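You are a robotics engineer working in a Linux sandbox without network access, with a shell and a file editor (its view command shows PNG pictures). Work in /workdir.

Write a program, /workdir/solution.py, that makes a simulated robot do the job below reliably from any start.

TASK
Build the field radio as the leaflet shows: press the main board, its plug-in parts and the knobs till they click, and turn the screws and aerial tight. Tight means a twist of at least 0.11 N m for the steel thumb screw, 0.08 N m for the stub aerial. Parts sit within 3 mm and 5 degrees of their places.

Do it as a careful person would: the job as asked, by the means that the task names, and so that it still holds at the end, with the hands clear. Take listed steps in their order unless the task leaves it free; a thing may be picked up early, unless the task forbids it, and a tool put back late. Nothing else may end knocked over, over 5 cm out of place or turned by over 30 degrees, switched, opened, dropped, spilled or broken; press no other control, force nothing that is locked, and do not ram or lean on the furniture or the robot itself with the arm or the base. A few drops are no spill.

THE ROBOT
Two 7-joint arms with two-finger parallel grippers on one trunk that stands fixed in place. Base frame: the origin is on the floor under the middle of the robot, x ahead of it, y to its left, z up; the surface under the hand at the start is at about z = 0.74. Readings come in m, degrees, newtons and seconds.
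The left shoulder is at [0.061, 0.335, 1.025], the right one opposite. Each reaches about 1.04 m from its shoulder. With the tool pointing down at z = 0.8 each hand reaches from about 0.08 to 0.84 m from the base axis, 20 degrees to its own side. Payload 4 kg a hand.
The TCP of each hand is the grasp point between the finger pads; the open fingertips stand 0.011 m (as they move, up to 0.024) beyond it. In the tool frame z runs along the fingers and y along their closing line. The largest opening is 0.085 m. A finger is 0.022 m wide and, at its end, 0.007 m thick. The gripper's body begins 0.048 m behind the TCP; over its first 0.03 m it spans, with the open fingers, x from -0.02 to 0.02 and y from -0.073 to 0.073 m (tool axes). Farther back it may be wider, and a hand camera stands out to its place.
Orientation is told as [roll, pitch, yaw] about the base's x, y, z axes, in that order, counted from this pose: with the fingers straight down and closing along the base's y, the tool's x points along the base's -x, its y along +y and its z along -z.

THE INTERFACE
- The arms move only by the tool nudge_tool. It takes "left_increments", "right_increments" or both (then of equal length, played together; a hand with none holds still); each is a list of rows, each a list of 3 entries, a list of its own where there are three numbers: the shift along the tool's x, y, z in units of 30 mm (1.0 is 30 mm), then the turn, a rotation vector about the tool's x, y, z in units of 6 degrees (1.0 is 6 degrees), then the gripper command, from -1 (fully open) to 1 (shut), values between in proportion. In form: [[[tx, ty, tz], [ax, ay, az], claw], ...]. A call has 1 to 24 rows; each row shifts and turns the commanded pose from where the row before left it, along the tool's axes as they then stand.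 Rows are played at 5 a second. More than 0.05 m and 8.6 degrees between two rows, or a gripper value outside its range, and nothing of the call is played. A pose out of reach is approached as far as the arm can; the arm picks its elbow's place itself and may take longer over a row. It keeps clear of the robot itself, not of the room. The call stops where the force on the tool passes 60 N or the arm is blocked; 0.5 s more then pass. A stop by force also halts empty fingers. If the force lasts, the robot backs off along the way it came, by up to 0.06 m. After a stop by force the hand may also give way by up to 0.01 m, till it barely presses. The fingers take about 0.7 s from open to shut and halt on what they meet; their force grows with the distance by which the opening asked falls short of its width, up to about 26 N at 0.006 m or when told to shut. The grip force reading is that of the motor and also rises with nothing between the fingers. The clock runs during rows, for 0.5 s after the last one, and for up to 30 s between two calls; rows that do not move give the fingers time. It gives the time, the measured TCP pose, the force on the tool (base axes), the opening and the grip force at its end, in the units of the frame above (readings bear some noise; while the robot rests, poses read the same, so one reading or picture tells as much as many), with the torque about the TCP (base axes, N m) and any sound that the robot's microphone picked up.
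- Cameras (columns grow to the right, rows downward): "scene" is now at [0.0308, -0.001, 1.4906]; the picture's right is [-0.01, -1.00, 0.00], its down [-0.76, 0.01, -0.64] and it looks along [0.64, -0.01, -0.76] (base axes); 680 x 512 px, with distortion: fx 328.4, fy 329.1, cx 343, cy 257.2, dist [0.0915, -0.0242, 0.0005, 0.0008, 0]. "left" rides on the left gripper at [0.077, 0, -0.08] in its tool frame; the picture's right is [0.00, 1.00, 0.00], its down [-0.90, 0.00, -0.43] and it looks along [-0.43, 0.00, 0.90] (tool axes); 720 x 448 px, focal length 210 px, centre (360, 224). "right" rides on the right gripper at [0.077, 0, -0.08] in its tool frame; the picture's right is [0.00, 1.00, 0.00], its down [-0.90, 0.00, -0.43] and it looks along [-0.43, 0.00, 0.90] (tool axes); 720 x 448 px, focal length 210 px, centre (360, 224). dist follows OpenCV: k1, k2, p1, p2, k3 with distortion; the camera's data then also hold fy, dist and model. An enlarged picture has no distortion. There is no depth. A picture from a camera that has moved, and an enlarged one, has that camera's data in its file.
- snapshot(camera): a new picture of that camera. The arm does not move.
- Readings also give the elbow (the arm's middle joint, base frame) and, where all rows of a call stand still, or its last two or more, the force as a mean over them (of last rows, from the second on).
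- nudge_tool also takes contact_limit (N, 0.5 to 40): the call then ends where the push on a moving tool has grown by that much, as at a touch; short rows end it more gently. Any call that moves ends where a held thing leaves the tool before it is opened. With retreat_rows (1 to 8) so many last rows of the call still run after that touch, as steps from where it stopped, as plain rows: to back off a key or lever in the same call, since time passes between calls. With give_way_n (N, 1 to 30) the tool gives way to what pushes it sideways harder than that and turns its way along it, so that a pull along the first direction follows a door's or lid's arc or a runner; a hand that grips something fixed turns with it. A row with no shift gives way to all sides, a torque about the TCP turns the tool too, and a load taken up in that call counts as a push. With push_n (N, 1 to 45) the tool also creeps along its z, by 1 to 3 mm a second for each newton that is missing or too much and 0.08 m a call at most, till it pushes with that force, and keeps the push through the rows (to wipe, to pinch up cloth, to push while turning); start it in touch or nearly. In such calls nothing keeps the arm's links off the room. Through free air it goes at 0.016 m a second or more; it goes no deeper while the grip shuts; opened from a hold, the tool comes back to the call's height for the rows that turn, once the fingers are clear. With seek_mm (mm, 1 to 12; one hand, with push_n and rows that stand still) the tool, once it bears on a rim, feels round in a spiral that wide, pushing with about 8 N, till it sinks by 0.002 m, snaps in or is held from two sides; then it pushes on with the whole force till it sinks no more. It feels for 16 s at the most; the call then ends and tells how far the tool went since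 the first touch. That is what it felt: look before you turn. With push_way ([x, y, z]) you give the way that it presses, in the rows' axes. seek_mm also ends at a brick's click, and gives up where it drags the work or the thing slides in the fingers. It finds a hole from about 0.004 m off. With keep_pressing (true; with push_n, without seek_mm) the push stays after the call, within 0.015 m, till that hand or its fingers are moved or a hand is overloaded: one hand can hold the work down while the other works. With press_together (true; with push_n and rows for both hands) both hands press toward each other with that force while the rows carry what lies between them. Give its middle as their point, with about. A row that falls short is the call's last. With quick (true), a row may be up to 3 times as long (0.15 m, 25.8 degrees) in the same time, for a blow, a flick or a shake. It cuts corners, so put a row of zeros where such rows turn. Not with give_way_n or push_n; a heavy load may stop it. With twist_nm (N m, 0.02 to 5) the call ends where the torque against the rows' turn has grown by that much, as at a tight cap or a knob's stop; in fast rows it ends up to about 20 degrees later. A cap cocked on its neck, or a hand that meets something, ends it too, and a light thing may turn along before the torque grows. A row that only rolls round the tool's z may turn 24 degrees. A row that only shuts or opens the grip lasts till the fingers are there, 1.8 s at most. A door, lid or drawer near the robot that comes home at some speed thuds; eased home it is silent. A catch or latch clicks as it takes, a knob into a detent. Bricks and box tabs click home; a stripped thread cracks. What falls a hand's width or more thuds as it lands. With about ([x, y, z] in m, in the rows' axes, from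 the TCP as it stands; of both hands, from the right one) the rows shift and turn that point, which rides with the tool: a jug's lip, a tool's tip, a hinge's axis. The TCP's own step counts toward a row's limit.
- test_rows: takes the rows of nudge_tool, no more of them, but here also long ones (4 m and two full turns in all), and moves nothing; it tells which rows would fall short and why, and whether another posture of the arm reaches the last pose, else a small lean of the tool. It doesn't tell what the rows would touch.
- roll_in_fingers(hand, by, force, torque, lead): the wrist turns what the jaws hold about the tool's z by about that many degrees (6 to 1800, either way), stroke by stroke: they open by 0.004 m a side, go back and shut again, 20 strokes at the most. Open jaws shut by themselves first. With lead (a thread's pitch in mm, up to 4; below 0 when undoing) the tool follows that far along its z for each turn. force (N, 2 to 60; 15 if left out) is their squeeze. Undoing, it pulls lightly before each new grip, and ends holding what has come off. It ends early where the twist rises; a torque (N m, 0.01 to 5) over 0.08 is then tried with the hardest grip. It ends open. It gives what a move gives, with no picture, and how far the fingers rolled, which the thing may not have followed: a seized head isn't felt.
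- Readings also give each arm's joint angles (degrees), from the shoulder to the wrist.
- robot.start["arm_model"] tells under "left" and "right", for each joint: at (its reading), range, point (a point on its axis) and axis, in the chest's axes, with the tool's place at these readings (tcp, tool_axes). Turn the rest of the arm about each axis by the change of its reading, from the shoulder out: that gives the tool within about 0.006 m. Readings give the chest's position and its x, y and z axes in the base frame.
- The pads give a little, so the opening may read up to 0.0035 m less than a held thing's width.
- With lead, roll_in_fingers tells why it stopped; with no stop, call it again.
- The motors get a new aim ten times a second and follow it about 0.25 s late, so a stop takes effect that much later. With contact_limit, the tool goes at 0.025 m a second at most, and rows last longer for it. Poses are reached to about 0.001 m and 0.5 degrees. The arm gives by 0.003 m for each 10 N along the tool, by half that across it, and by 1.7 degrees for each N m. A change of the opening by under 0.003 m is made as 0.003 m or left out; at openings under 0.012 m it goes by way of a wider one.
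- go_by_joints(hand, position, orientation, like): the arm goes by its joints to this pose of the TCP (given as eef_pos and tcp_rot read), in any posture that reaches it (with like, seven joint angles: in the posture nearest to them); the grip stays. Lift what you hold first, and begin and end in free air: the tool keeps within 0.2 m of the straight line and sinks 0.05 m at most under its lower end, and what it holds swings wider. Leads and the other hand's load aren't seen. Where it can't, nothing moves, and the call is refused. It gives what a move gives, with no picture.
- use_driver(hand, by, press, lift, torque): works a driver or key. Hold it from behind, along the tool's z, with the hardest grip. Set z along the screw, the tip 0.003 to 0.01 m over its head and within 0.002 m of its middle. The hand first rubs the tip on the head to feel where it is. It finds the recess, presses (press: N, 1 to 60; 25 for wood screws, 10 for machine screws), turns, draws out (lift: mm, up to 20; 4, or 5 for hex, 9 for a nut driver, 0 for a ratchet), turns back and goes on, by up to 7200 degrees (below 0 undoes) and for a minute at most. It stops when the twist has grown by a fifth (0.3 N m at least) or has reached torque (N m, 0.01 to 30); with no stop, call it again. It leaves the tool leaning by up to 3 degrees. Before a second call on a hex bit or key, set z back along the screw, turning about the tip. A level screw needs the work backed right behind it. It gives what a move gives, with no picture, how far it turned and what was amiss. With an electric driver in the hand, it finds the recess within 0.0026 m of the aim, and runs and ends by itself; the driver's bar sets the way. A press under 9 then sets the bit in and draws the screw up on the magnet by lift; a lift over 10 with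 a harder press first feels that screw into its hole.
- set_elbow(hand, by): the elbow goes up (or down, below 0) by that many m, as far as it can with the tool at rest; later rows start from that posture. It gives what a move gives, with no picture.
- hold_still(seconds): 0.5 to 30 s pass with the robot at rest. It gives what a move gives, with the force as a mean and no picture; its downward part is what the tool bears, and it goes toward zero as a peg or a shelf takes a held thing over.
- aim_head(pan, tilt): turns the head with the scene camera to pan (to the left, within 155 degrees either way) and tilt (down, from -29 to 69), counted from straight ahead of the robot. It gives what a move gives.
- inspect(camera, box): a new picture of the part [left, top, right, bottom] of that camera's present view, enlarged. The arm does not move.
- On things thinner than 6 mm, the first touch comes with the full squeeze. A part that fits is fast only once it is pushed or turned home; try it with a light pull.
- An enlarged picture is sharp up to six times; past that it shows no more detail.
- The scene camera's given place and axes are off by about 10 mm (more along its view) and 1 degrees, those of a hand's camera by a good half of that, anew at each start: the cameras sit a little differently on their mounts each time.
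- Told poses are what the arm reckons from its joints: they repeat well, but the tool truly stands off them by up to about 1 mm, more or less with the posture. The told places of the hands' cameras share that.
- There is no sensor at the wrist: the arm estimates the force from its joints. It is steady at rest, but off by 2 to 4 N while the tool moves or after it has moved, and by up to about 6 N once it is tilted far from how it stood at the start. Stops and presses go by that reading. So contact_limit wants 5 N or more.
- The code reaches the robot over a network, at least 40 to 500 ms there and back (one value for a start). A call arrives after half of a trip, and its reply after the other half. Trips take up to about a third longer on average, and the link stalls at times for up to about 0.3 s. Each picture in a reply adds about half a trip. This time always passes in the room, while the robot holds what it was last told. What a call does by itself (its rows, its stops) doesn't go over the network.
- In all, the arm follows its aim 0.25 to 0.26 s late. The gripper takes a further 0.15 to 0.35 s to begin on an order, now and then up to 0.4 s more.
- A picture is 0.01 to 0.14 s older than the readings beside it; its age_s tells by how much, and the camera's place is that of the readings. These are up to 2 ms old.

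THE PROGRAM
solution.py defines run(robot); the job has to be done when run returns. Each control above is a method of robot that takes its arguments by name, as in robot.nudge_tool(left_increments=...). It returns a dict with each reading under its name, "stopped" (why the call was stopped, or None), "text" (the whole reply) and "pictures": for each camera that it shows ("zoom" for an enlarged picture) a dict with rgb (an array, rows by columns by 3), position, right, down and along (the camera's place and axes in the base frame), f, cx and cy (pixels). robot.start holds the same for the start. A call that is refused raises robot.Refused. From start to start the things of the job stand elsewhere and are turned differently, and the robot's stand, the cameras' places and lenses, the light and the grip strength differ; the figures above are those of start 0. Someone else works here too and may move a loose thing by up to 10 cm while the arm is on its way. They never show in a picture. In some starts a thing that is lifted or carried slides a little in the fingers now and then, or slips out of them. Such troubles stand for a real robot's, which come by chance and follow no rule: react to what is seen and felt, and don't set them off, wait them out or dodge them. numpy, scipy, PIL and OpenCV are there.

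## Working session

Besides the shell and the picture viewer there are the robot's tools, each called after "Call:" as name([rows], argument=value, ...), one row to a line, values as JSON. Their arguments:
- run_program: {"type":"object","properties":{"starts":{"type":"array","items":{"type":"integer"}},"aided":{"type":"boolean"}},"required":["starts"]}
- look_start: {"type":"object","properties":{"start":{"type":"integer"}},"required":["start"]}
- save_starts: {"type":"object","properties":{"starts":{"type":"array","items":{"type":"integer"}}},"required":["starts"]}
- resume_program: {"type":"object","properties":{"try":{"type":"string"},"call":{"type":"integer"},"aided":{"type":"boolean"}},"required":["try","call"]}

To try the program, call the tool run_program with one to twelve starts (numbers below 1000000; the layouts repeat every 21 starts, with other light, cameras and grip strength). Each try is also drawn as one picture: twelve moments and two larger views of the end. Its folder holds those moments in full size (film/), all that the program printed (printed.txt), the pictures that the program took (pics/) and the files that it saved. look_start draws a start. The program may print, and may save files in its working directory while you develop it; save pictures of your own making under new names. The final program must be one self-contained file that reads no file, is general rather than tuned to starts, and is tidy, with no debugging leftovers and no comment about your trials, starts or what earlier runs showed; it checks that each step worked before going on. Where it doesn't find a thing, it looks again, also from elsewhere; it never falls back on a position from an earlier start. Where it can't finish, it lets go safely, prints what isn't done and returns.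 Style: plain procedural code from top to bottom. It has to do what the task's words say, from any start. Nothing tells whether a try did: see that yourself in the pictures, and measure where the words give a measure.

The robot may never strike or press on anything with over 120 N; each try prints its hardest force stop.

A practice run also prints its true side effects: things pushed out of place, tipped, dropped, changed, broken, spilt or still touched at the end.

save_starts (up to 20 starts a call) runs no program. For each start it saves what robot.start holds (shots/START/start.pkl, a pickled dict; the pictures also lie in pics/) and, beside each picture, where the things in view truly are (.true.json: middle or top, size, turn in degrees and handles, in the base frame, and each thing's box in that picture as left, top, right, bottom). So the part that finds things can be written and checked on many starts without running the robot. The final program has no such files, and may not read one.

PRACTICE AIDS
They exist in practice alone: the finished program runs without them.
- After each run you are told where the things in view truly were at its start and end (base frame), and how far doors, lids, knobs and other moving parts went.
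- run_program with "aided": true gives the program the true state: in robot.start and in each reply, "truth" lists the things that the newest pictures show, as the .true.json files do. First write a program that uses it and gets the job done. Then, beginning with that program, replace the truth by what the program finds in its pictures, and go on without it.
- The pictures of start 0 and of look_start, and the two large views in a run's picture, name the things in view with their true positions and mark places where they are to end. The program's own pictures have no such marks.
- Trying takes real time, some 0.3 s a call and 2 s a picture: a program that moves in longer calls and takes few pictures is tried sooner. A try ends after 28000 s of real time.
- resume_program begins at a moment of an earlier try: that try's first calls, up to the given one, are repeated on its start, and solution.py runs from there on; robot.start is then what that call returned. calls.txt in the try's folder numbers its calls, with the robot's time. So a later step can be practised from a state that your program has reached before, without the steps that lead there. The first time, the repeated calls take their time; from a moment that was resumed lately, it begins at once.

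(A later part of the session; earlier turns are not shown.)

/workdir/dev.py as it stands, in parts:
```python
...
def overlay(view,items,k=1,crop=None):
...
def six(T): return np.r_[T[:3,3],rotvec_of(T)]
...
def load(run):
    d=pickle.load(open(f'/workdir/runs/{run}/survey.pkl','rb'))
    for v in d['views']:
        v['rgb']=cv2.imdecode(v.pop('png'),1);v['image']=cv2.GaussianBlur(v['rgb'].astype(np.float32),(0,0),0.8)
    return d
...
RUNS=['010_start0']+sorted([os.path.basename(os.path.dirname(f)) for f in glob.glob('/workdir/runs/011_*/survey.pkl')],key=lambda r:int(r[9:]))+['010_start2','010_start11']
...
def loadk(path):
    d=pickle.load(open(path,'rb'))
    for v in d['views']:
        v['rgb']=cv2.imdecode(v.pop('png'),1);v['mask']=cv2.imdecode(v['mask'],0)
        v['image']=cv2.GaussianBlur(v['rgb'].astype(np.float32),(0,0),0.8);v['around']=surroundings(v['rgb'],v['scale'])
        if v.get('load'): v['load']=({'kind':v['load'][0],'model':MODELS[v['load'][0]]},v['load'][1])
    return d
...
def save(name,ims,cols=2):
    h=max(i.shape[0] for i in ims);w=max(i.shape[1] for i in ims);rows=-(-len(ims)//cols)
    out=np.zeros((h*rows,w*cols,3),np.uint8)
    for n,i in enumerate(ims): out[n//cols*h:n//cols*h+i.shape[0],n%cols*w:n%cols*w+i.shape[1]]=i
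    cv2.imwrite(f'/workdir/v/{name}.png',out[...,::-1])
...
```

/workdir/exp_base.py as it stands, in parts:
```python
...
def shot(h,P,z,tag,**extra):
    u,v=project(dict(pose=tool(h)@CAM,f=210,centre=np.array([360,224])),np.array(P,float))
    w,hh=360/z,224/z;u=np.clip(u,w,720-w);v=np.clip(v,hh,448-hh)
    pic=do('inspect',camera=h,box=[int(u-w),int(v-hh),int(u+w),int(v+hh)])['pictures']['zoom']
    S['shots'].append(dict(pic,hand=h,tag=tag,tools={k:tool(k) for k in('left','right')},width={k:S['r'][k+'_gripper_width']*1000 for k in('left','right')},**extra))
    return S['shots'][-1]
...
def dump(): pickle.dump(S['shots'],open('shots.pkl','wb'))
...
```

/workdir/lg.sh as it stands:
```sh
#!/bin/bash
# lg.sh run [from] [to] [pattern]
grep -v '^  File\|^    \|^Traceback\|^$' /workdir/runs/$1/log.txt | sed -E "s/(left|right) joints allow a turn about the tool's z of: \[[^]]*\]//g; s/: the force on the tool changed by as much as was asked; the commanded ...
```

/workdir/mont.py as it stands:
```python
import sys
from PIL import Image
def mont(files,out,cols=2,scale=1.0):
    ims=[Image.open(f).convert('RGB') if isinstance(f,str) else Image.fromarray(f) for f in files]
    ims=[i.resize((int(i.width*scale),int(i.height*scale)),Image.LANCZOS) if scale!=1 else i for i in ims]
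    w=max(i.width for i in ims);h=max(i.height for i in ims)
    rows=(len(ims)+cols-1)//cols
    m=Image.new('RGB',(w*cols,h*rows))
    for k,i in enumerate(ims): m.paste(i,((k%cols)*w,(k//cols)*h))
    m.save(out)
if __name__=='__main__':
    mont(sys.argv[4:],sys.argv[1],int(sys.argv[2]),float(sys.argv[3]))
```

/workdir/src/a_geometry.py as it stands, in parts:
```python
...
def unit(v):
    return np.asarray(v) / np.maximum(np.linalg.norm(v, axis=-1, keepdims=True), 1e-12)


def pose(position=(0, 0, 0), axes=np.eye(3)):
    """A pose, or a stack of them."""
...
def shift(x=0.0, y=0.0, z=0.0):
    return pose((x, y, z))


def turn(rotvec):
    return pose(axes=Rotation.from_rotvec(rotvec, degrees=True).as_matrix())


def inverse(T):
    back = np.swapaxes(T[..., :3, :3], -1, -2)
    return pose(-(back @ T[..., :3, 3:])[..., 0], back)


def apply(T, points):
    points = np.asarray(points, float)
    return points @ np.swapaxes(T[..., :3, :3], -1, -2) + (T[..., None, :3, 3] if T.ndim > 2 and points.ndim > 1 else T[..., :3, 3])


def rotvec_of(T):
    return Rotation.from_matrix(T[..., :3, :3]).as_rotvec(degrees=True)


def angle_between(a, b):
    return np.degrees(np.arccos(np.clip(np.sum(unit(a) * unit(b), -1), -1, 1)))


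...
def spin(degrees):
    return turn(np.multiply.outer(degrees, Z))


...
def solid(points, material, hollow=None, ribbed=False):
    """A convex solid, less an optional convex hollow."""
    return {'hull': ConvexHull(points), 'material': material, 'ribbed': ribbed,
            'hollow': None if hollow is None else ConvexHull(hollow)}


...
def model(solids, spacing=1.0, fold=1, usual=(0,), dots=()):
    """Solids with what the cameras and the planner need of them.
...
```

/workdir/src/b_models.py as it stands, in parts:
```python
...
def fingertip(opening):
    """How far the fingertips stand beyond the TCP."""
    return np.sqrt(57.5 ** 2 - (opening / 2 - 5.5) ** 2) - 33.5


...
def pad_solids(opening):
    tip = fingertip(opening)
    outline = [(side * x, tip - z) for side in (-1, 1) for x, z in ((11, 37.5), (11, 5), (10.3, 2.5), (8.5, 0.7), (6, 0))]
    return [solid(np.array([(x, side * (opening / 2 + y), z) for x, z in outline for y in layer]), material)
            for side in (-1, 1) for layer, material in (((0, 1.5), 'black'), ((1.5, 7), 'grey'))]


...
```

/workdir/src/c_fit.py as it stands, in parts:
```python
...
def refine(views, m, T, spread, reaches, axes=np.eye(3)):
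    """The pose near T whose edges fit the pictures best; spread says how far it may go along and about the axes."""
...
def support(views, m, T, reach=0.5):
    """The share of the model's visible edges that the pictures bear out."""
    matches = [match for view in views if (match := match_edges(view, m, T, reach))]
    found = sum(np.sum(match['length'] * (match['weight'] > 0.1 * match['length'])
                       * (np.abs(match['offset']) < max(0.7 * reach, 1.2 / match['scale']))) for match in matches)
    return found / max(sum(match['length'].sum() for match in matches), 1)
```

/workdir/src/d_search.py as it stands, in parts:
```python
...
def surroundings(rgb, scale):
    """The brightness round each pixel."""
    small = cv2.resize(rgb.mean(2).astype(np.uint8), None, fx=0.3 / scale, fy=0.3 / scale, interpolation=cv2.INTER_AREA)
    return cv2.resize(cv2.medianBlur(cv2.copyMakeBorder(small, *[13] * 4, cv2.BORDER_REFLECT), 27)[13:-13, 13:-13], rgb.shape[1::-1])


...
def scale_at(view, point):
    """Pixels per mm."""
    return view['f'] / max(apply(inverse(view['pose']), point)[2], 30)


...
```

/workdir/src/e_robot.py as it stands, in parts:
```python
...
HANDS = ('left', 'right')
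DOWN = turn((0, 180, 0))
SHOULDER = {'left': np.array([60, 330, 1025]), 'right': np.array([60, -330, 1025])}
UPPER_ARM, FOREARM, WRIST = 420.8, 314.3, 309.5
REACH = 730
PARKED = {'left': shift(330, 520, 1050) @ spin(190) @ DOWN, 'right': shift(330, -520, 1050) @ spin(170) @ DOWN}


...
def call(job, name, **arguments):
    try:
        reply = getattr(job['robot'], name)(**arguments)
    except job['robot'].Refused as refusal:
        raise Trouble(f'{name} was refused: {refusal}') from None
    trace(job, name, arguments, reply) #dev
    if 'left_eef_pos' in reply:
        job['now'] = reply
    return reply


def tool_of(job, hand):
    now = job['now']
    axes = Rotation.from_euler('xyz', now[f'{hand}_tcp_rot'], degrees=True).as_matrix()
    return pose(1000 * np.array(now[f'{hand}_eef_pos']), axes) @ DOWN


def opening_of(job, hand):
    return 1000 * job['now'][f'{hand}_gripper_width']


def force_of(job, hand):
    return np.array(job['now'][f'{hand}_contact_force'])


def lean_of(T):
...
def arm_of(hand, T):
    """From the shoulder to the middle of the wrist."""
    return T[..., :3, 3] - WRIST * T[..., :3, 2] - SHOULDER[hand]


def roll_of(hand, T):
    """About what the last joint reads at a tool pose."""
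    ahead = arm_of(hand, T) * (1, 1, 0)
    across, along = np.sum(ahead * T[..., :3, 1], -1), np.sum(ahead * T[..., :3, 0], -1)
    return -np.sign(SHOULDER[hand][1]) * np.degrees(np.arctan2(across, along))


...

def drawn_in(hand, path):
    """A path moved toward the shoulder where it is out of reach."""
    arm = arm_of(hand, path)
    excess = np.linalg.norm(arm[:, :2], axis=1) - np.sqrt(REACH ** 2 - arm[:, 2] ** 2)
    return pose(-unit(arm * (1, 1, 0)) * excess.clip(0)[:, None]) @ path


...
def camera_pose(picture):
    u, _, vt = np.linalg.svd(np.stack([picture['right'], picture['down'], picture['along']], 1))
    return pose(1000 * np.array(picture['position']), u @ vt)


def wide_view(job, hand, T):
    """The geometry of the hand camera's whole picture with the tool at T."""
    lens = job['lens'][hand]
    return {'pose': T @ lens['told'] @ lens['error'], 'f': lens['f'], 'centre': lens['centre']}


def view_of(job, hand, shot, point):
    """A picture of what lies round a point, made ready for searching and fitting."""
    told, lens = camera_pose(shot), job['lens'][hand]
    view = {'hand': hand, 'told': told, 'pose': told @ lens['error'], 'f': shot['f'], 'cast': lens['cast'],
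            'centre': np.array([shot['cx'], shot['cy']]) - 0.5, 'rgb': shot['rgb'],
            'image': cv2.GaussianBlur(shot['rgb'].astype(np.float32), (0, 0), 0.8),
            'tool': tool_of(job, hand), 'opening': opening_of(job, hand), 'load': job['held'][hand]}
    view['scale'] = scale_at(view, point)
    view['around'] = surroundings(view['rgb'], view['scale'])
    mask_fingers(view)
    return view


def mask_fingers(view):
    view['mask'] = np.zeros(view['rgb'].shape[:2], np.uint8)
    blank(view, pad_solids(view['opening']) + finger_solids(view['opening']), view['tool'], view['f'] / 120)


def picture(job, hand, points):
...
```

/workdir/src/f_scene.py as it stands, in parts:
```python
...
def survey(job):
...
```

```bash
cd /workdir && export OMP_NUM_THREADS=1 OPENBLAS_NUM_THREADS=1 && cat > rd.py <<'E'
import sys,re
import numpy as np
run,a,b=sys.argv[1],int(sys.argv[2]),int(sys.argv[3])
for blk in re.split(r'\n(?=\d+ \w+ \{)',open(f'runs/{run}/texts.txt').read()):
    n=int(blk.split()[0])
    if not a<=n<=b: continue
    head=blk.split('}')[0]+'}'
    if 'left_eef_pos' not in blk: print(head[:60]); continue
    d={k:eval(v) for k,v in re.findall(r'^(\w[\w ]+): (\[[^\n]*\]|[-\d.]+)$',blk,re.M)}
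    h=sys.argv[4]
    extra=' '.join(l for l in blk.split('}',1)[1].split('\n') if not re.match(r'\s*(time|left_|right_|chest|head pan|truth|left joints|right joints)',l))
    print(head[:70],np.round(np.array(d[h+'_eef_pos'])*1000,1),d[h+'_tcp_rot'],'F',d[h+'_contact_force'],'M',d[h+'_wrist_torque'],'w',round(d[h+'_gripper_width']*1000,1),extra[:150])
E
python rd.py 012_start5 96 104 left; python rd.py 012_start5 130 138 left; python rd.py 012_start5 383 392 left; W=200 ./lg.sh 012_start5 356 400; grep -n -B3 -A3 "left the tool" runs/*/log.txt | cut -c1-220
```

```text
96 snapshot {'camera': 'left'}
97 nudge_tool {'contact_limit': 6} [715.3 128.2 791. ] [0.0, 0.5, 90.0] F [0.2, 1.1, 4.1] M [-0.04, 0.28, 0.03] w 17.6 
98 nudge_tool {'push_n': 10} [715.5 128.1 790.9] [-0.1, 0.5, 89.9] F [-1.8, 1.9, 9.6] M [-0.04, 0.36, 0.03] w 17.6 
99 nudge_tool {'push_n': 18} [715.7 128.1 790.7] [-0.1, 0.5, 89.9] F [-5.5, 2.7, 17.4] M [0.03, 0.47, 0.02] w 17.6 
100 nudge_tool {'push_n': 26} [715.4 128.3 789.9] [-0.2, 0.5, 89.9] F [-10.0, 5.0, 25.6] M [-0.06, 0.55, 0.03] w 17.6 heard: snap
101 nudge_tool {'push_n': 34} [715.8 128.2 788. ] [-0.3, 0.6, 89.9] F [-14.3, 6.3, 34.0] M [-0.03, 0.53, 0.13] w 17.6 
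102 nudge_tool {} [715.7 128.2 787.9] [-0.2, 0.6, 89.9] F [1.9, 1.2, 0.3] M [-0.03, 0.14, 0.12] w 25.0 
103 nudge_tool {} [715.4 128.4 803.1] [0.0, 0.5, 89.9] F [1.4, 0.8, -0.8] M [-0.08, 0.12, -0.05] w 25.0 
104 inspect {'camera': 'left', 'box': [259, 200, 440, 313]}
130 snapshot {'camera': 'left'}
131 nudge_tool {'contact_limit': 6} [717.9  82.6 796.2] [6.9, 29.4, 93.3] F [1.1, 1.9, 0.7] M [-0.19, -0.08, 0.13] w 28.2 stopped in row 3 (left hand): the force on the tool changed by as much as was asked; the commanded pose now lies on the row's line, as far along as th
132 nudge_tool {'push_n': 10} [718.   82.9 795.8] [6.9, 29.8, 93.2] F [-3.5, 4.5, 10.3] M [-0.29, -0.03, 0.09] w 28.2 
133 nudge_tool {'push_n': 18} [717.8  83.5 790.5] [6.6, 29.7, 93.1] F [-7.8, 4.7, 17.7] M [0.04, -0.06, 0.16] w 28.2 heard: snap
134 nudge_tool {'push_n': 26} [717.8  83.5 790.3] [6.3, 29.8, 92.9] F [-11.7, 6.8, 25.8] M [0.02, -0.07, 0.16] w 28.2 
135 nudge_tool {'push_n': 34} [717.8  83.5 790.1] [6.1, 29.9, 92.8] F [-15.7, 8.0, 33.8] M [0.09, -0.02, 0.18] w 28.2 
136 nudge_tool {} [718.2  84.3 790.7] [5.9, 29.9, 92.7] F [-0.4, 1.6, 0.2] M [-0.12, -0.22, 0.15] w 35.5 
137 nudge_tool {} [717.2  82.4 803.6] [7.0, 29.3, 93.4] F [1.9, 0.9, -0.6] M [-0.12, 0.18, -0.15] w 35.5 
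138 inspect {'camera': 'left', 'box': [249, 214, 448, 337]}
383 snapshot {'camera': 'right'}
384 nudge_tool {'contact_limit': 6} [ 331.8  521.3 1050.4] [0.1, -0.1, -170.2] F [-0.1, 0.8, -0.4] M [-0.13, -0.13, 0.06] w 54.7 stopped in row 3 (right hand): the force on the tool changed by as much as was asked; the commanded pose now lies on the row's line, as far along as t
385 nudge_tool {'push_n': 10} [ 331.6  521.2 1050.6] [0.1, 0.0, -170.2] F [0.1, 0.7, -0.6] M [-0.12, -0.11, 0.05] w 54.7 
386 nudge_tool {'push_n': 18} [ 330.9  521.3 1050.7] [0.1, 0.0, -170.2] F [0.1, 0.8, -0.3] M [-0.13, -0.11, 0.07] w 54.7 
387 nudge_tool {'push_n': 26} [ 330.7  521.2 1050.9] [0.0, 0.0, -170.2] F [0.0, 0.7, -0.6] M [-0.1, -0.13, 0.06] w 54.7 
388 nudge_tool {'push_n': 34} [ 330.4  521.  1051.1] [0.0, 0.0, -170.2] F [0.2, 0.8, -0.6] M [-0.13, -0.07, 0.03] w 54.7 
389 nudge_tool {} [ 331.5  521.2 1050.2] [0.1, -0.1, -170.2] F [0.5, 0.4, 0.1] M [-0.09, 0.08, 0.1] w 54.7 
390 nudge_tool {} [ 331.6  521.2 1050.1] [0.1, -0.1, -170.2] F [0.5, -0.2, 0.5] M [0.07, 0.04, 0.01] w 54.7 
391 inspect {'camera': 'right', 'box': [266, 218, 462, 339]}
392 snapshot {'camera': 'right'}
[356 545s] TRUTH [(orange battery, [707, 32, 765], 90, 0)]
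[356 545s] CHECKPOINT battery done cpu 93
[356 545s] route shield 2.9 [(right, [834, -261, 752], 30), (right, [717, 185, 763], 30)]
[364 560s] close shield 272 [ 2.3 179.7]
[364 560s] route shield 2.9 [(right, [836, -261, 751], 30), (right, [717, 185, 763], 30)]
[368 567s] {contact_limit: 10} z 802.6 F [1.3 0.2 0.5] w 44.5 | 
[369 569s] pick shield right short 0.2 width 30 30.09 lean 30.0
[371 570s] held shield [0.68 0.38 0.34 0.28 0.48] [-0.3 0.1 -0.1 -0.4 -0. -0.2]
[371 570s] route shield 1.2 [(right, [0, 0, 0], 30), (right, [717, 185, 763], 30)]
[377 578s] radio board 378 0.61 [ 0.2 -1.8 0.8 -0.9 -0.1 0.3]
[380 582s] radio board 306 0.65 [-0.5 0.4 0.7 0.8 0.1 -0.1]
[381 582s] held shield [0.72 0.57 0.72 0.69 0.74] [ 0. 0.1 -0.4 -0. -2. -0.1]
[382 585s] CHECKPOINT shield lined up right cpu 96
[382 585s] home [710.31 183.34 796.24] lean 31.92 base [716.06 131.21 762.62]
[383 585s] TRUTH [(tin shield, [717, 184, 783], -90, 6)]
[384 587s] {contact_limit: 6} z 805.5 F [ 1. -0.6 0.9] w 30.1 | stopped in row 3 (right hand)
[384 587s] SHORT 5.76
[385 589s] {push_n: 10} z 802.0 F [ 1.6 -1.8 0.5] w 30.1 | 
[385 589s] SHORT 2.96
[386 592s] {push_n: 18} z 799.2 F [-1.5 -4.3 9.8] w 30.1 | 
[386 592s] SHORT 2.26
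[387 594s] {push_n: 26} z 798.5 F [-6.9 -8.4 18. ] w 30.1 | 
[387 594s] SHORT 1.96
[388 597s] {push_n: 34} z 798.2 F [-12.1 -12.3 26. ] w 30.1 | 
[388 597s] SHORT 1.26
[392 601s] TRUTH [(tin shield, [716, 181, 788], -90, 4)]
[392 601s] CHECKPOINT shield done cpu 96
runs/012_start9/log.txt-126-[257 541s] pick aerial right short -0.3 width 14 14.8 lean 5.0
runs/012_start9/log.txt-127-[259 543s] held aerial [0.44 0.51 0.5  0.48 0.68] [ 1.3  0.6 -0.8 -0.1 -0.4  5. ]
runs/012_start9/log.txt-128-[259 543s] route aerial 0.0 [('right', [0.0, 0.0, 0.0], 5), ('right', [714.0, -65.0, 794.0], 6)]
runs/012_start9/log.txt:129:[264 547s]   nudge_tool {} z 887.3 F [ 0.1  1.5 -0.9] w 14.0 | right joints allow a turn about the tool's z of: [180.0, -220.0] stopped in row 1 (right hand): the held thing left the tool; the
runs/012_start9/log.txt-130-[267 548s] radio lid 828 0.74 [ 1.6  1.1  0.3 -0.1  0.4 -0. ]
runs/012_start9/log.txt-131-[270 551s] radio lid 713 0.73 [-0.2 -0.   0.3  0.  -0.4 -0. ]
runs/012_start9/log.txt-132-[271 551s] held aerial [0.19 0.26 0.26 0.24 0.22] [  0.9  -0.3  -2.1  -0.4 -16.6  -5.1]
```

```bash
cd /workdir && export OMP_NUM_THREADS=1 OPENBLAS_NUM_THREADS=1 && cat > t36.py <<'E'
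from dev import *
for r in RUNS:
    d=pickle.load(open(f'runs/{r}/survey.pkl','rb'))
    out=[]
    for h in HANDS:
        vs=[v for v in d['views'] if v['hand']==h]
        A=np.vstack([np.c_[v['tool'][:3,:3],np.eye(3)] for v in vs]);b=np.concatenate([v['told'][:3,3]-v['tool'][:3,3] for v in vs])
        x=np.linalg.lstsq(A,b,rcond=None)[0]
        out.append(f"{len(vs)} {x.round(1)} res {np.std(A@x-b):.2f} rot {rotvec_of(inverse(vs[0]['tool'])@vs[0]['told']).round(1)}")
    print(r,*out)
E
python t36.py; cat t29.py t30.py t31.py | head -90
```

```text
010_start0 16 [ 76.9   0.1 -79.8   0.2   0.8   0.1] res 0.33 rot [-20.  -20.   88.4] 16 [ 77.   -0.  -80.7  -0.7  -0.8  -0.3] res 0.35 rot [-20.1 -19.9  88.3]
011_start1 16 [ 77.1  -0.1 -80.2   0.   -0.9  -0.2] res 0.39 rot [-20.  -19.9  88.3] 16 [ 76.8   0.1 -79.5   0.6   1.4   0.9] res 0.19 rot [-20.  -19.9  88.3]
011_start3 16 [ 76.6   0.  -78.8  -1.    0.6   1.1] res 0.32 rot [-20.  -19.9  88.3] 16 [ 77.7  -0.1 -78.3   0.2  -1.    1.7] res 0.47 rot [-19.9 -19.9  88.4]
011_start4 16 [ 77.    0.  -81.1  -0.6  -0.6  -0.9] res 0.26 rot [-20.1 -20.   88.4] 16 [ 76.8   0.3 -79.8   1.5   0.1   0.7] res 0.34 rot [-20.1 -20.   88.3]
011_start5 16 [ 76.6  -0.1 -79.2   0.1   0.6   0.9] res 0.30 rot [-19.9 -20.   88.4] 16 [ 76.9   0.1 -79.8  -0.9  -0.6   0.5] res 0.13 rot [-19.9 -20.1  88.4]
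011_start6 16 [ 76.6  -0.1 -79.7  -1.2   0.3   0.4] res 0.33 rot [-19.9 -20.   88.3] 16 [ 77.   -0.1 -79.5   1.1  -1.    0.8] res 0.24 rot [-19.9 -19.9  88.3]
011_start7 16 [ 76.8   0.1 -79.5   0.6   0.7   0.6] res 0.33 rot [-20.  -20.   88.4] 16 [ 76.7  -0.1 -80.5  -1.   -0.5   0.3] res 0.42 rot [-20.  -19.9  88.4]
011_start8 16 [ 76.8  -0.  -79.9   0.9   0.2   0.1] res 0.19 rot [-20.  -20.   88.3] 16 [ 76.8  -0.  -79.   -1.6   0.6   1.6] res 0.28 rot [-20.  -20.   88.4]
011_start9 16 [ 76.7   0.  -79.2  -0.6   1.1   0.7] res 0.31 rot [-20.  -19.9  88.3] 16 [ 77.1   0.  -80.4  -0.3  -1.8  -0.2] res 0.33 rot [-20.1 -19.8  88.2]
011_start10 22 [ 76.8  -0.1 -79.6  -1.1   0.6   0.5] res 0.35 rot [-20.  -20.   88.4] 10 [ 76.9   0.2 -79.4   1.   -1.1   0.8] res 0.20 rot [-20.1 -20.   88.4]
011_start12 16 [ 77.2   0.2 -80.5  -0.6  -0.5  -0.9] res 0.45 rot [-20.  -19.9  88.4] 16 [ 76.9  -0.3 -79.3   0.9   0.1   0.9] res 0.30 rot [-20.  -20.   88.3]
011_start13 16 [ 76.7  -0.2 -79.    0.7   0.6   1. ] res 0.34 rot [-19.9 -20.1  88.4] 16 [ 76.8   0.1 -79.8  -1.5  -0.1   0.7] res 0.32 rot [-19.9 -20.   88.4]
011_start14 16 [ 76.8  -0.1 -79.8   0.2   1.    0.1] res 0.27 rot [-19.9 -20.   88.4] 16 [ 76.7   0.1 -79.4  -1.3  -1.2   1.1] res 0.37 rot [-20.  -20.1  88.4]
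010_start2 22 [ 76.8   0.  -80.6  -1.   -0.1  -0.5] res 0.36 rot [-20.  -19.9  88.3] 10 [ 77.   -0.1 -80.8   1.4  -0.7  -0.1] res 0.30 rot [-20.  -20.   88.3]
010_start11 22 [ 77.   -0.2 -81.2  -0.1   0.6  -1. ] res 0.38 rot [-19.8 -20.   88.4] 10 [ 76.9   0.1 -79.7  -0.1  -1.2   0.4] res 0.22 rot [-19.9 -20.   88.4]
from dev import *
import os
m=MODELS['case']
if not os.path.exists('sight2.pkl'):
    out={}
    for f in sorted(glob.glob('runs/013_start*/k/*')):
        d=loadk(f);L=[]
        for v in d['views']:
            if v['tag']=='pads': continue
            T,sc=home_in([v],m,d['case'],14);T=refine([v],m,T,(2,2,3,1,1,1),(0.6,0.4))
            L.append(dict(tag=v['tag'],told=v['told'],tool=v['tool'],f=v['f'],centre=v['centre'],rel=inverse(v['pose'])@T,su=support([v],m,T),joints=v['joints']))
        out[f]=(L,d['case'],d['lens'])
    pickle.dump(out,open('sight2.pkl','wb'))
out=pickle.load(open('sight2.pkl','rb'))
NOM=pose((77,0,-80))@turn((-20.0,-19.96,88.35))
for f,(L,case,lens) in out.items():
    print(f,np.round([l['su'] for l in L],2))
    for name,src in (('cam',lambda l:l['told']),('tool',lambda l:l['tool']@NOM),('toolpos',lambda l:pose((l['tool']@NOM)[:3,3],l['told'][:3,:3]))):
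        def res(x):
            E,C=step_of(x[:6]),case@step_of(x[6:])
            return np.array([ (project({**l,'pose':src(l)@E},apply(C,CASE_POINTS))-project({**l,'pose':pose()},apply(l['rel'],CASE_POINTS)))/l['f']*np.linalg.norm(l['rel'][:3,3]) for l in L]).reshape(len(L),-1)
        x=least_squares(lambda x:res(x).ravel(),np.zeros(12),loss='soft_l1',f_scale=0.5).x
        r=np.sqrt((res(x)**2).mean(1))
        print(f'  {name:8s}rms',np.median(r).round(2),r.max().round(2),'E',x[:6].round(2),'case',six(case@step_of(x[6:])).round(1))
    print('  was',six(lens['error']))
from dev import *
out=pickle.load(open('sight2.pkl','rb'))
m=MODELS['case'];ims=[];best={}
for f,(L,case,lens) in list(out.items()):
    def res(x): return np.concatenate([l['told'][:3,3]-x[3:]-apply(l['tool'],x[:3]) for l in L])
    x=least_squares(res,np.zeros(6)).x
    print(f[5:],'mount',x[:3],'offset',x[3:],'rot',np.mean([rotvec_of(inverse(l['tool'])@l['told']) for l in L],0),res(x).std().round(2))
    def res(x):
        E,C=step_of(x[:6]),case@step_of(x[6:])
        return np.array([ (project({**l,'pose':l['told']@E},apply(C,CASE_POINTS))-project({**l,'pose':pose()},apply(l['rel'],CASE_POINTS)))/l['f']*np.linalg.norm(l['rel'][:3,3]) for l in L]).reshape(len(L),-1)
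    x=least_squares(lambda x:res(x).ravel(),np.zeros(12),loss='cauchy',f_scale=0.3).x
    r=np.sqrt((res(x)**2).mean(1));E,C=step_of(x[:6]),case@step_of(x[6:]);best[f]=E,C
    d=loadk(f)
    for v,l,e in zip(d['views'],L,r):
        if e>0.9:
            v['pose']=v['told']@E;A=v['pose']@l['rel'];B=refine([v],m,C,(1,1,1,.5,.5,.5),(0.6,0.4))
            print('   ',e.round(1),'su',round(l['su'],2),round(support([v],m,B),2),'score',scores([v],m,np.array([A,B])).ravel().round(),six_of(A@inverse(C),C[:3,3]),six_of(B@inverse(C),C[:3,3]))
            if v['tag']=='moved': ims.append(overlay(v,[(m,A),(m,B)]))
pickle.dump(best,open('best2.pkl','wb'))
save('a',ims[:4])
from dev import *
ims=[]
for r in ('012_start5','012_start9'):
    d=loadk(glob.glob(f'runs/{r}/k/*survey*')[0]);V=d['views']
    for v in V: mask_fingers(v)
    for vs in (V[2:],):
        p=plan_view(vs,'wood',TABLE);im=cv2.applyColorMap(np.uint8((p+1.5)*85),cv2.COLORMAP_TURBO)[...,::-1]
        ims.append(im[50:425,50:770][::-1,::-1])
    ims.append(V[2]['rgb'])
save('a',ims)
```

```bash
cd /workdir && export OMP_NUM_THREADS=1 OPENBLAS_NUM_THREADS=1 && cp -r src src_bak2 && python - <<'E'
from dev import *
print(rotvec_of(turn((-20,-19.97,88.36))@spin(-90)))
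s=open('src/e_robot.py').read()
def rep(a,b):
    global s
    assert s.count(a)==1,a
    s=s.replace(a,b)
rep("""PARKED = {'left': shift(330, 520, 1050) @ spin(190) @ DOWN, 'right': shift(330, -520, 1050) @ spin(170) @ DOWN}
""","""PARKED = {'left': np.array([400, 520, 1020]), 'right': np.array([400, -520, 1020])}
MOUNT = shift(77, 0, -80) @ turn((0, -25.48, 0)) @ spin(90)
""")
rep("""    if 'left_eef_pos' in reply:
        job['now'] = reply
    return reply


def tool_of(job, hand):
    now = job['now']
    axes = Rotation.from_euler('xyz', now[f'{hand}_tcp_rot'], degrees=True).as_matrix()
    return pose(1000 * np.array(now[f'{hand}_eef_pos']), axes) @ DOWN
""","""    if 'left_eef_pos' in reply:
        take_readings(job, reply)
    return reply


def take_readings(job, reply):
    job['now'] = reply
    for hand in HANDS:
        axes = Rotation.from_euler('xyz', reply[f'{hand}_tcp_rot'], degrees=True).as_matrix()
        job['tool'][hand] = pose(1000 * np.array(reply[f'{hand}_eef_pos']), axes) @ DOWN


def tool_of(job, hand):
    return job['tool'][hand]


def joints_of(job, hand):
    return job['now'][f'{hand}_joint angles']
""")
a=s.index('def roll_of');b=s.index('def drawn_in')
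s=s[:a]+'''def forearm_of(hand, T):
    """With the elbow up: the way the forearm points, and the way its underside faces."""
    arm = arm_of(hand, T)
    length = np.linalg.norm(arm, axis=-1, keepdims=True)
    slope = np.arccos(np.clip((length ** 2 + FOREARM ** 2 - UPPER_ARM ** 2) / (2 * length * FOREARM), -1, 1))
    ahead = unit(arm)
    up = unit(Z - ahead * ahead[..., 2:])
    return np.cos(slope) * ahead - np.sin(slope) * up, -np.sin(slope) * ahead - np.cos(slope) * up


def roll_of(hand, T):
    """About what the last joint reads at a tool pose."""
    forearm = forearm_of(hand, T)[0]
    across, along = np.sum(forearm * T[..., :3, 1], -1), np.sum(forearm * T[..., :3, 0], -1)
    return -np.sign(SHOULDER[hand][1]) * np.degrees(np.arctan2(across, along))


def in_reach(hand, T, spare=0.0):
    """Whether the arm gets to a pose without overstretching and without its wrist flipping over."""
    arm, (forearm, underside), pointing = arm_of(hand, T), forearm_of(hand, T), T[..., :3, 2]
    return ((np.linalg.norm(arm, axis=-1) < REACH - spare) & (arm[..., 0] > 150) & (np.abs(roll_of(hand, T)) < 152)
            & (angle_between(forearm, pointing) < 108) & (angle_between(underside, pointing) < 76))


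'''+s[b:]
open('src/e_robot.py','w').write(s)
E
cat > t37.py <<'E'
from dev import *
rows=pickle.load(open('joints.pkl','rb'))
e=[]
for run,n,h,T,q,el in rows:
    if q[5]<0: continue
    f,u=forearm_of(h,T);top=apply(T,-WRIST*Z)-FOREARM*f
    e.append((top[2]-el[2],q[6]-roll_of(h,T),q[5],angle_between(f,T[:3,2]),angle_between(u,T[:3,2]),q[4]))
e=np.array(e)
for lo,hi in ((-20,10),(10,30),(30,60),(60,100),(100,400)):
    s=e[(e[:,0]>=lo)&(e[:,0]<hi)]
    g=s[s[:,4]<76]
    print(lo,hi,len(s),len(g),'roll err',np.percentile(np.abs(g[:,1]),[50,90,100]),'j6 err',np.percentile(g[:,2]-g[:,3],[0,50,100]),'j6',g[:,2].min(),g[:,2].max(),'j5',np.abs(g[:,5]).max())
E
python t37.py
```

```text
[ -0.02 -25.48  -0.02]
-20 10 241 230 roll err [ 3.14  9.35 33.3 ] j6 err [-7.75  0.13  8.54] j6 16.7 98.8 j5 66.5
10 30 61 55 roll err [13.19 17.14 45.65] j6 err [-13.85   2.9   17.44] j6 20.5 102.1 j5 71.8
30 60 34 31 roll err [19.72 47.48 78.5 ] j6 err [-11.21   5.59  14.55] j6 24.6 95.4 j5 75.0
60 100 11 10 roll err [27.44 42.13 76.24] j6 err [ 0.74 16.68 24.42] j6 41.4 108.2 j5 83.2
100 400 14 14 roll err [48.81 54.89 89.68] j6 err [-10.18   9.24  27.93] j6 38.0 97.0 j5 68.9
```

```bash
cd /workdir && export OMP_NUM_THREADS=1 OPENBLAS_NUM_THREADS=1 && python - <<'E'
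s=open('src/e_robot.py').read()
def rep(a,b):
    global s
    assert s.count(a)==1,a
    s=s.replace(a,b)
a=s.index('def wide_view');b=s.index('def mask_fingers')
s=s[:a]+'''def wide_view(job, hand, T):
    """The geometry of the hand camera's whole picture with the tool at T."""
    lens = job['lens'][hand]
    return {'pose': T @ MOUNT @ lens['error'], 'f': lens['f'], 'centre': lens['centre']}


def view_of(job, hand, shot, point):
    """A picture of what lies round a point, made ready for searching and fitting.

    The camera's told place gives the tool's pose more steadily than a move's reply does, but for a constant offset.
    """
    lens, tool = job['lens'][hand], camera_pose(shot) @ inverse(MOUNT)
    lens['offsets'].append(tool[:3, 3] - tool_of(job, hand)[:3, 3])
    job['tool'][hand] = tool = pose(-np.median(lens['offsets'], axis=0)) @ tool
    view = {'hand': hand, 'tool': tool, 'pose': tool @ MOUNT @ lens['error'], 'f': shot['f'], 'cast': lens['cast'],
            'centre': np.array([shot['cx'], shot['cy']]) - 0.5, 'rgb': shot['rgb'], 'opening': opening_of(job, hand),
            'image': cv2.GaussianBlur(shot['rgb'].astype(np.float32), (0, 0), 0.8), 'load': job['held'][hand]}
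    view['scale'] = scale_at(view, point)
    view['around'] = surroundings(view['rgb'], view['scale'])
    mask_fingers(view)
    return view


'''+s[b:]
open('src/e_robot.py','w').write(s)
E
cat >> dev.py <<'E'
def reframe(views):
    """old saved views -> new convention; needs all views of a run"""
    for h in HANDS:
        vs=[v for v in views if v['hand']==h and 'told' in v]
        if not vs: continue
        off=np.median([(v['told']@inverse(MOUNT))[:3,3]-v['tool'][:3,3] for v in vs],0)
        for v in vs:
            v['tool']=pose(-off)@v.pop('told')@inverse(MOUNT);v['pose']=v['tool']@MOUNT
    return views
E
cat > t38.py <<'E'
from dev import *
import time
best=pickle.load(open('best2.pkl','rb'))
ref={}
for f,(E,C) in best.items():
    d=loadk(f);h=d['views'][0]['hand']
    off=np.median([(v['told']@inverse(MOUNT))[:3,3]-v['tool'][:3,3] for v in d['views']],0)
    reframe(d['views'])
    for v in d['views']: v['pose']=v['tool']@MOUNT@E;mask_fingers(v)
    C=pose(-off)@C
    pv=[v for v in d['views'] if v['tag']=='pads'][0];pv['mask']*=0
    pads=model(pad_solids(pv['opening']))
    P=refine([pv],pads,pv['tool'],(1,1,1,.5,.5,.5),(1,.6,.4,.4))
    print(f[5:17],h,'E',six(E),'case',six(C).round(1),'pads',six(inverse(pv['tool'])@P),round(support([pv],pads,P,.4),2))
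    ref[f[9:].split('/')[0],h]=E,C
pickle.dump(ref,open('ref.pkl','wb'))
E
python t38.py
```

```text
013_start13/ left E [ 2.36  0.78 11.03  0.35 -0.19  0.25] case [705.1  69.3 752.    0.   -0.2 -90. ] pads [ 0.32  0.04  0.48  0.02 -0.08 -0.04] 0.73
013_start13/ right E [-1.05  1.59 -6.91  0.28  0.04 -0.19] case [704.6  69.8 751.8  -0.1  -0.1 -90. ] pads [ 0.32 -0.05  0.49  0.01 -0.06  0.01] 0.77
013_start4/k left E [ 1.39  2.13 -6.37 -0.42  0.07 -0.18] case [705.   69.7 752.4   0.2  -0.1 -90.1] pads [ 0.46 -0.1   0.19 -0.06 -0.    0.11] 0.72
013_start4/k right E [-2.39 -2.04 -0.8   0.15  0.05 -0.66] case [705.2  69.5 752.2   0.2  -0.1 -90.1] pads [ 0.1  -0.19  0.48 -0.07  0.01  0.03] 0.76
013_start5/k left E [ 5.33 -0.18 -7.28  0.06  0.17  0.05] case [704.8 119.9 751.9  -0.   -0.1 -90. ] pads [ 0.5   0.11  0.26  0.04  0.02 -0.03] 0.73
013_start5/k right E [ 0.49  0.36 -8.88 -0.2  -0.48 -0.25] case [705.3 119.6 752.    0.1  -0.2 -89.9] pads [ 0.3   0.22  0.51  0.13  0.01 -0.11] 0.69
013_start9/k left E [-5.24  3.4  -5.82 -0.2  -0.53  0.11] case [704.9  20.2 752.1   0.2   0.1 -90. ] pads [ 0.44 -0.2   0.19 -0.    0.06  0.14] 0.73
013_start9/k right E [ -3.8   -2.52 -12.49  -0.44   0.48   0.37] case [704.3  21.3 752.2   0.2  -0.  -89.9] pads [ 0.68 -0.12  0.17 -0.09 -0.07  0.06] 0.75
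```

```bash
cd /workdir && export OMP_NUM_THREADS=1 OPENBLAS_NUM_THREADS=1 && sed -i 's/(opening \/ 2 - 5.5) \*\* 2) - 33.5/(opening \/ 2 - 5.5) ** 2) - 33.1/' src/b_models.py && cat > t39.py <<'E'
from dev import *
ref=pickle.load(open('ref.pkl','rb'));ims=[];obs={}
for f in sorted(glob.glob('runs/013_start*/k/*')):
    d=loadk(f);h=d['views'][0]['hand'];reframe(d['views']);E,C=ref[f[9:].split('/')[0],h]
    for n,v in enumerate([v for v in d['views'] if v['tag']=='pads']):
        v['pose']=v['tool']@MOUNT@E;v['mask']*=0
        obs.setdefault(n,[]).append(v)
        if f.startswith('runs/013_start5') and n in (0,2): ims.append(overlay(v,[(model(pad_solids(v['opening']),1.5),v['tool'])]))
def pads_of(opening,x):
    tip=fingertip(opening)+x[0]
    outline=[(side*a,tip-z) for side in (-1,1) for a,z in ((11+x[1],37.5),(11+x[1],5),(10.3+x[1]+x[2]/2,2.5),(8.5+x[1]+x[2],0.7),(6+x[1]+x[2],0))]
    return model([solid(np.array([(a,side*(opening/2+y),z) for a,z in outline for y in layer]),m) for side in (-1,1) for layer,m in (((0,1.5),'black'),((1.5,7),'grey'))])
for n in (0,1,2):
  for x in ((0,0,0),(0,.3,0),(0,0,.6),(0.3,0,0),(0,.3,.6)):
    r=[]
    for v in obs[n]:
        m=pads_of(v['opening'],x);P=refine([v],m,v['tool'],(1,1,1,.2,.2,.2),(1,.6,.4,.4));r.append([*six(inverse(v['tool'])@P)[:3],support([v],m,P,.3)])
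    print(n,x,np.mean(r,0),np.std(r,0))
save('a',ims)
E
python t39.py
```

```text
0 (0, 0, 0) [ 0.39 -0.04 -0.05  0.74] [0.16 0.15 0.15 0.02]
0 (0, 0.3, 0) [ 0.08 -0.04 -0.06  0.62] [0.16 0.14 0.15 0.03]
0 (0, 0, 0.6) [ 0.4  -0.04 -0.04  0.71] [0.16 0.15 0.15 0.02]
0 (0.3, 0, 0) [ 0.39 -0.04 -0.35  0.74] [0.16 0.15 0.15 0.02]
0 (0, 0.3, 0.6) [ 0.08 -0.04 -0.05  0.6 ] [0.16 0.15 0.15 0.02]
1 (0, 0, 0) [ 0.47 -0.04 -0.18  0.74] [0.27 0.14 0.22 0.04]
1 (0, 0.3, 0) [ 0.18 -0.04 -0.2   0.73] [0.26 0.14 0.21 0.03]
1 (0, 0, 0.6) [ 0.47 -0.04 -0.18  0.73] [0.28 0.14 0.21 0.04]
1 (0.3, 0, 0) [ 0.47 -0.04 -0.47  0.74] [0.27 0.14 0.22 0.04]
1 (0, 0.3, 0.6) [ 0.18 -0.04 -0.2   0.71] [0.27 0.13 0.21 0.03]
2 (0, 0, 0) [ 0.85 -0.04 -0.63  0.72] [0.35 0.15 0.31 0.03]
2 (0, 0.3, 0) [ 0.57 -0.04 -0.66  0.72] [0.33 0.15 0.29 0.02]
2 (0, 0, 0.6) [ 0.86 -0.04 -0.63  0.71] [0.34 0.15 0.32 0.02]
2 (0.3, 0, 0) [ 0.84 -0.04 -0.91  0.73] [0.35 0.15 0.32 0.03]
2 (0, 0.3, 0.6) [ 0.58 -0.04 -0.66  0.7 ] [0.32 0.15 0.3  0.02]
```

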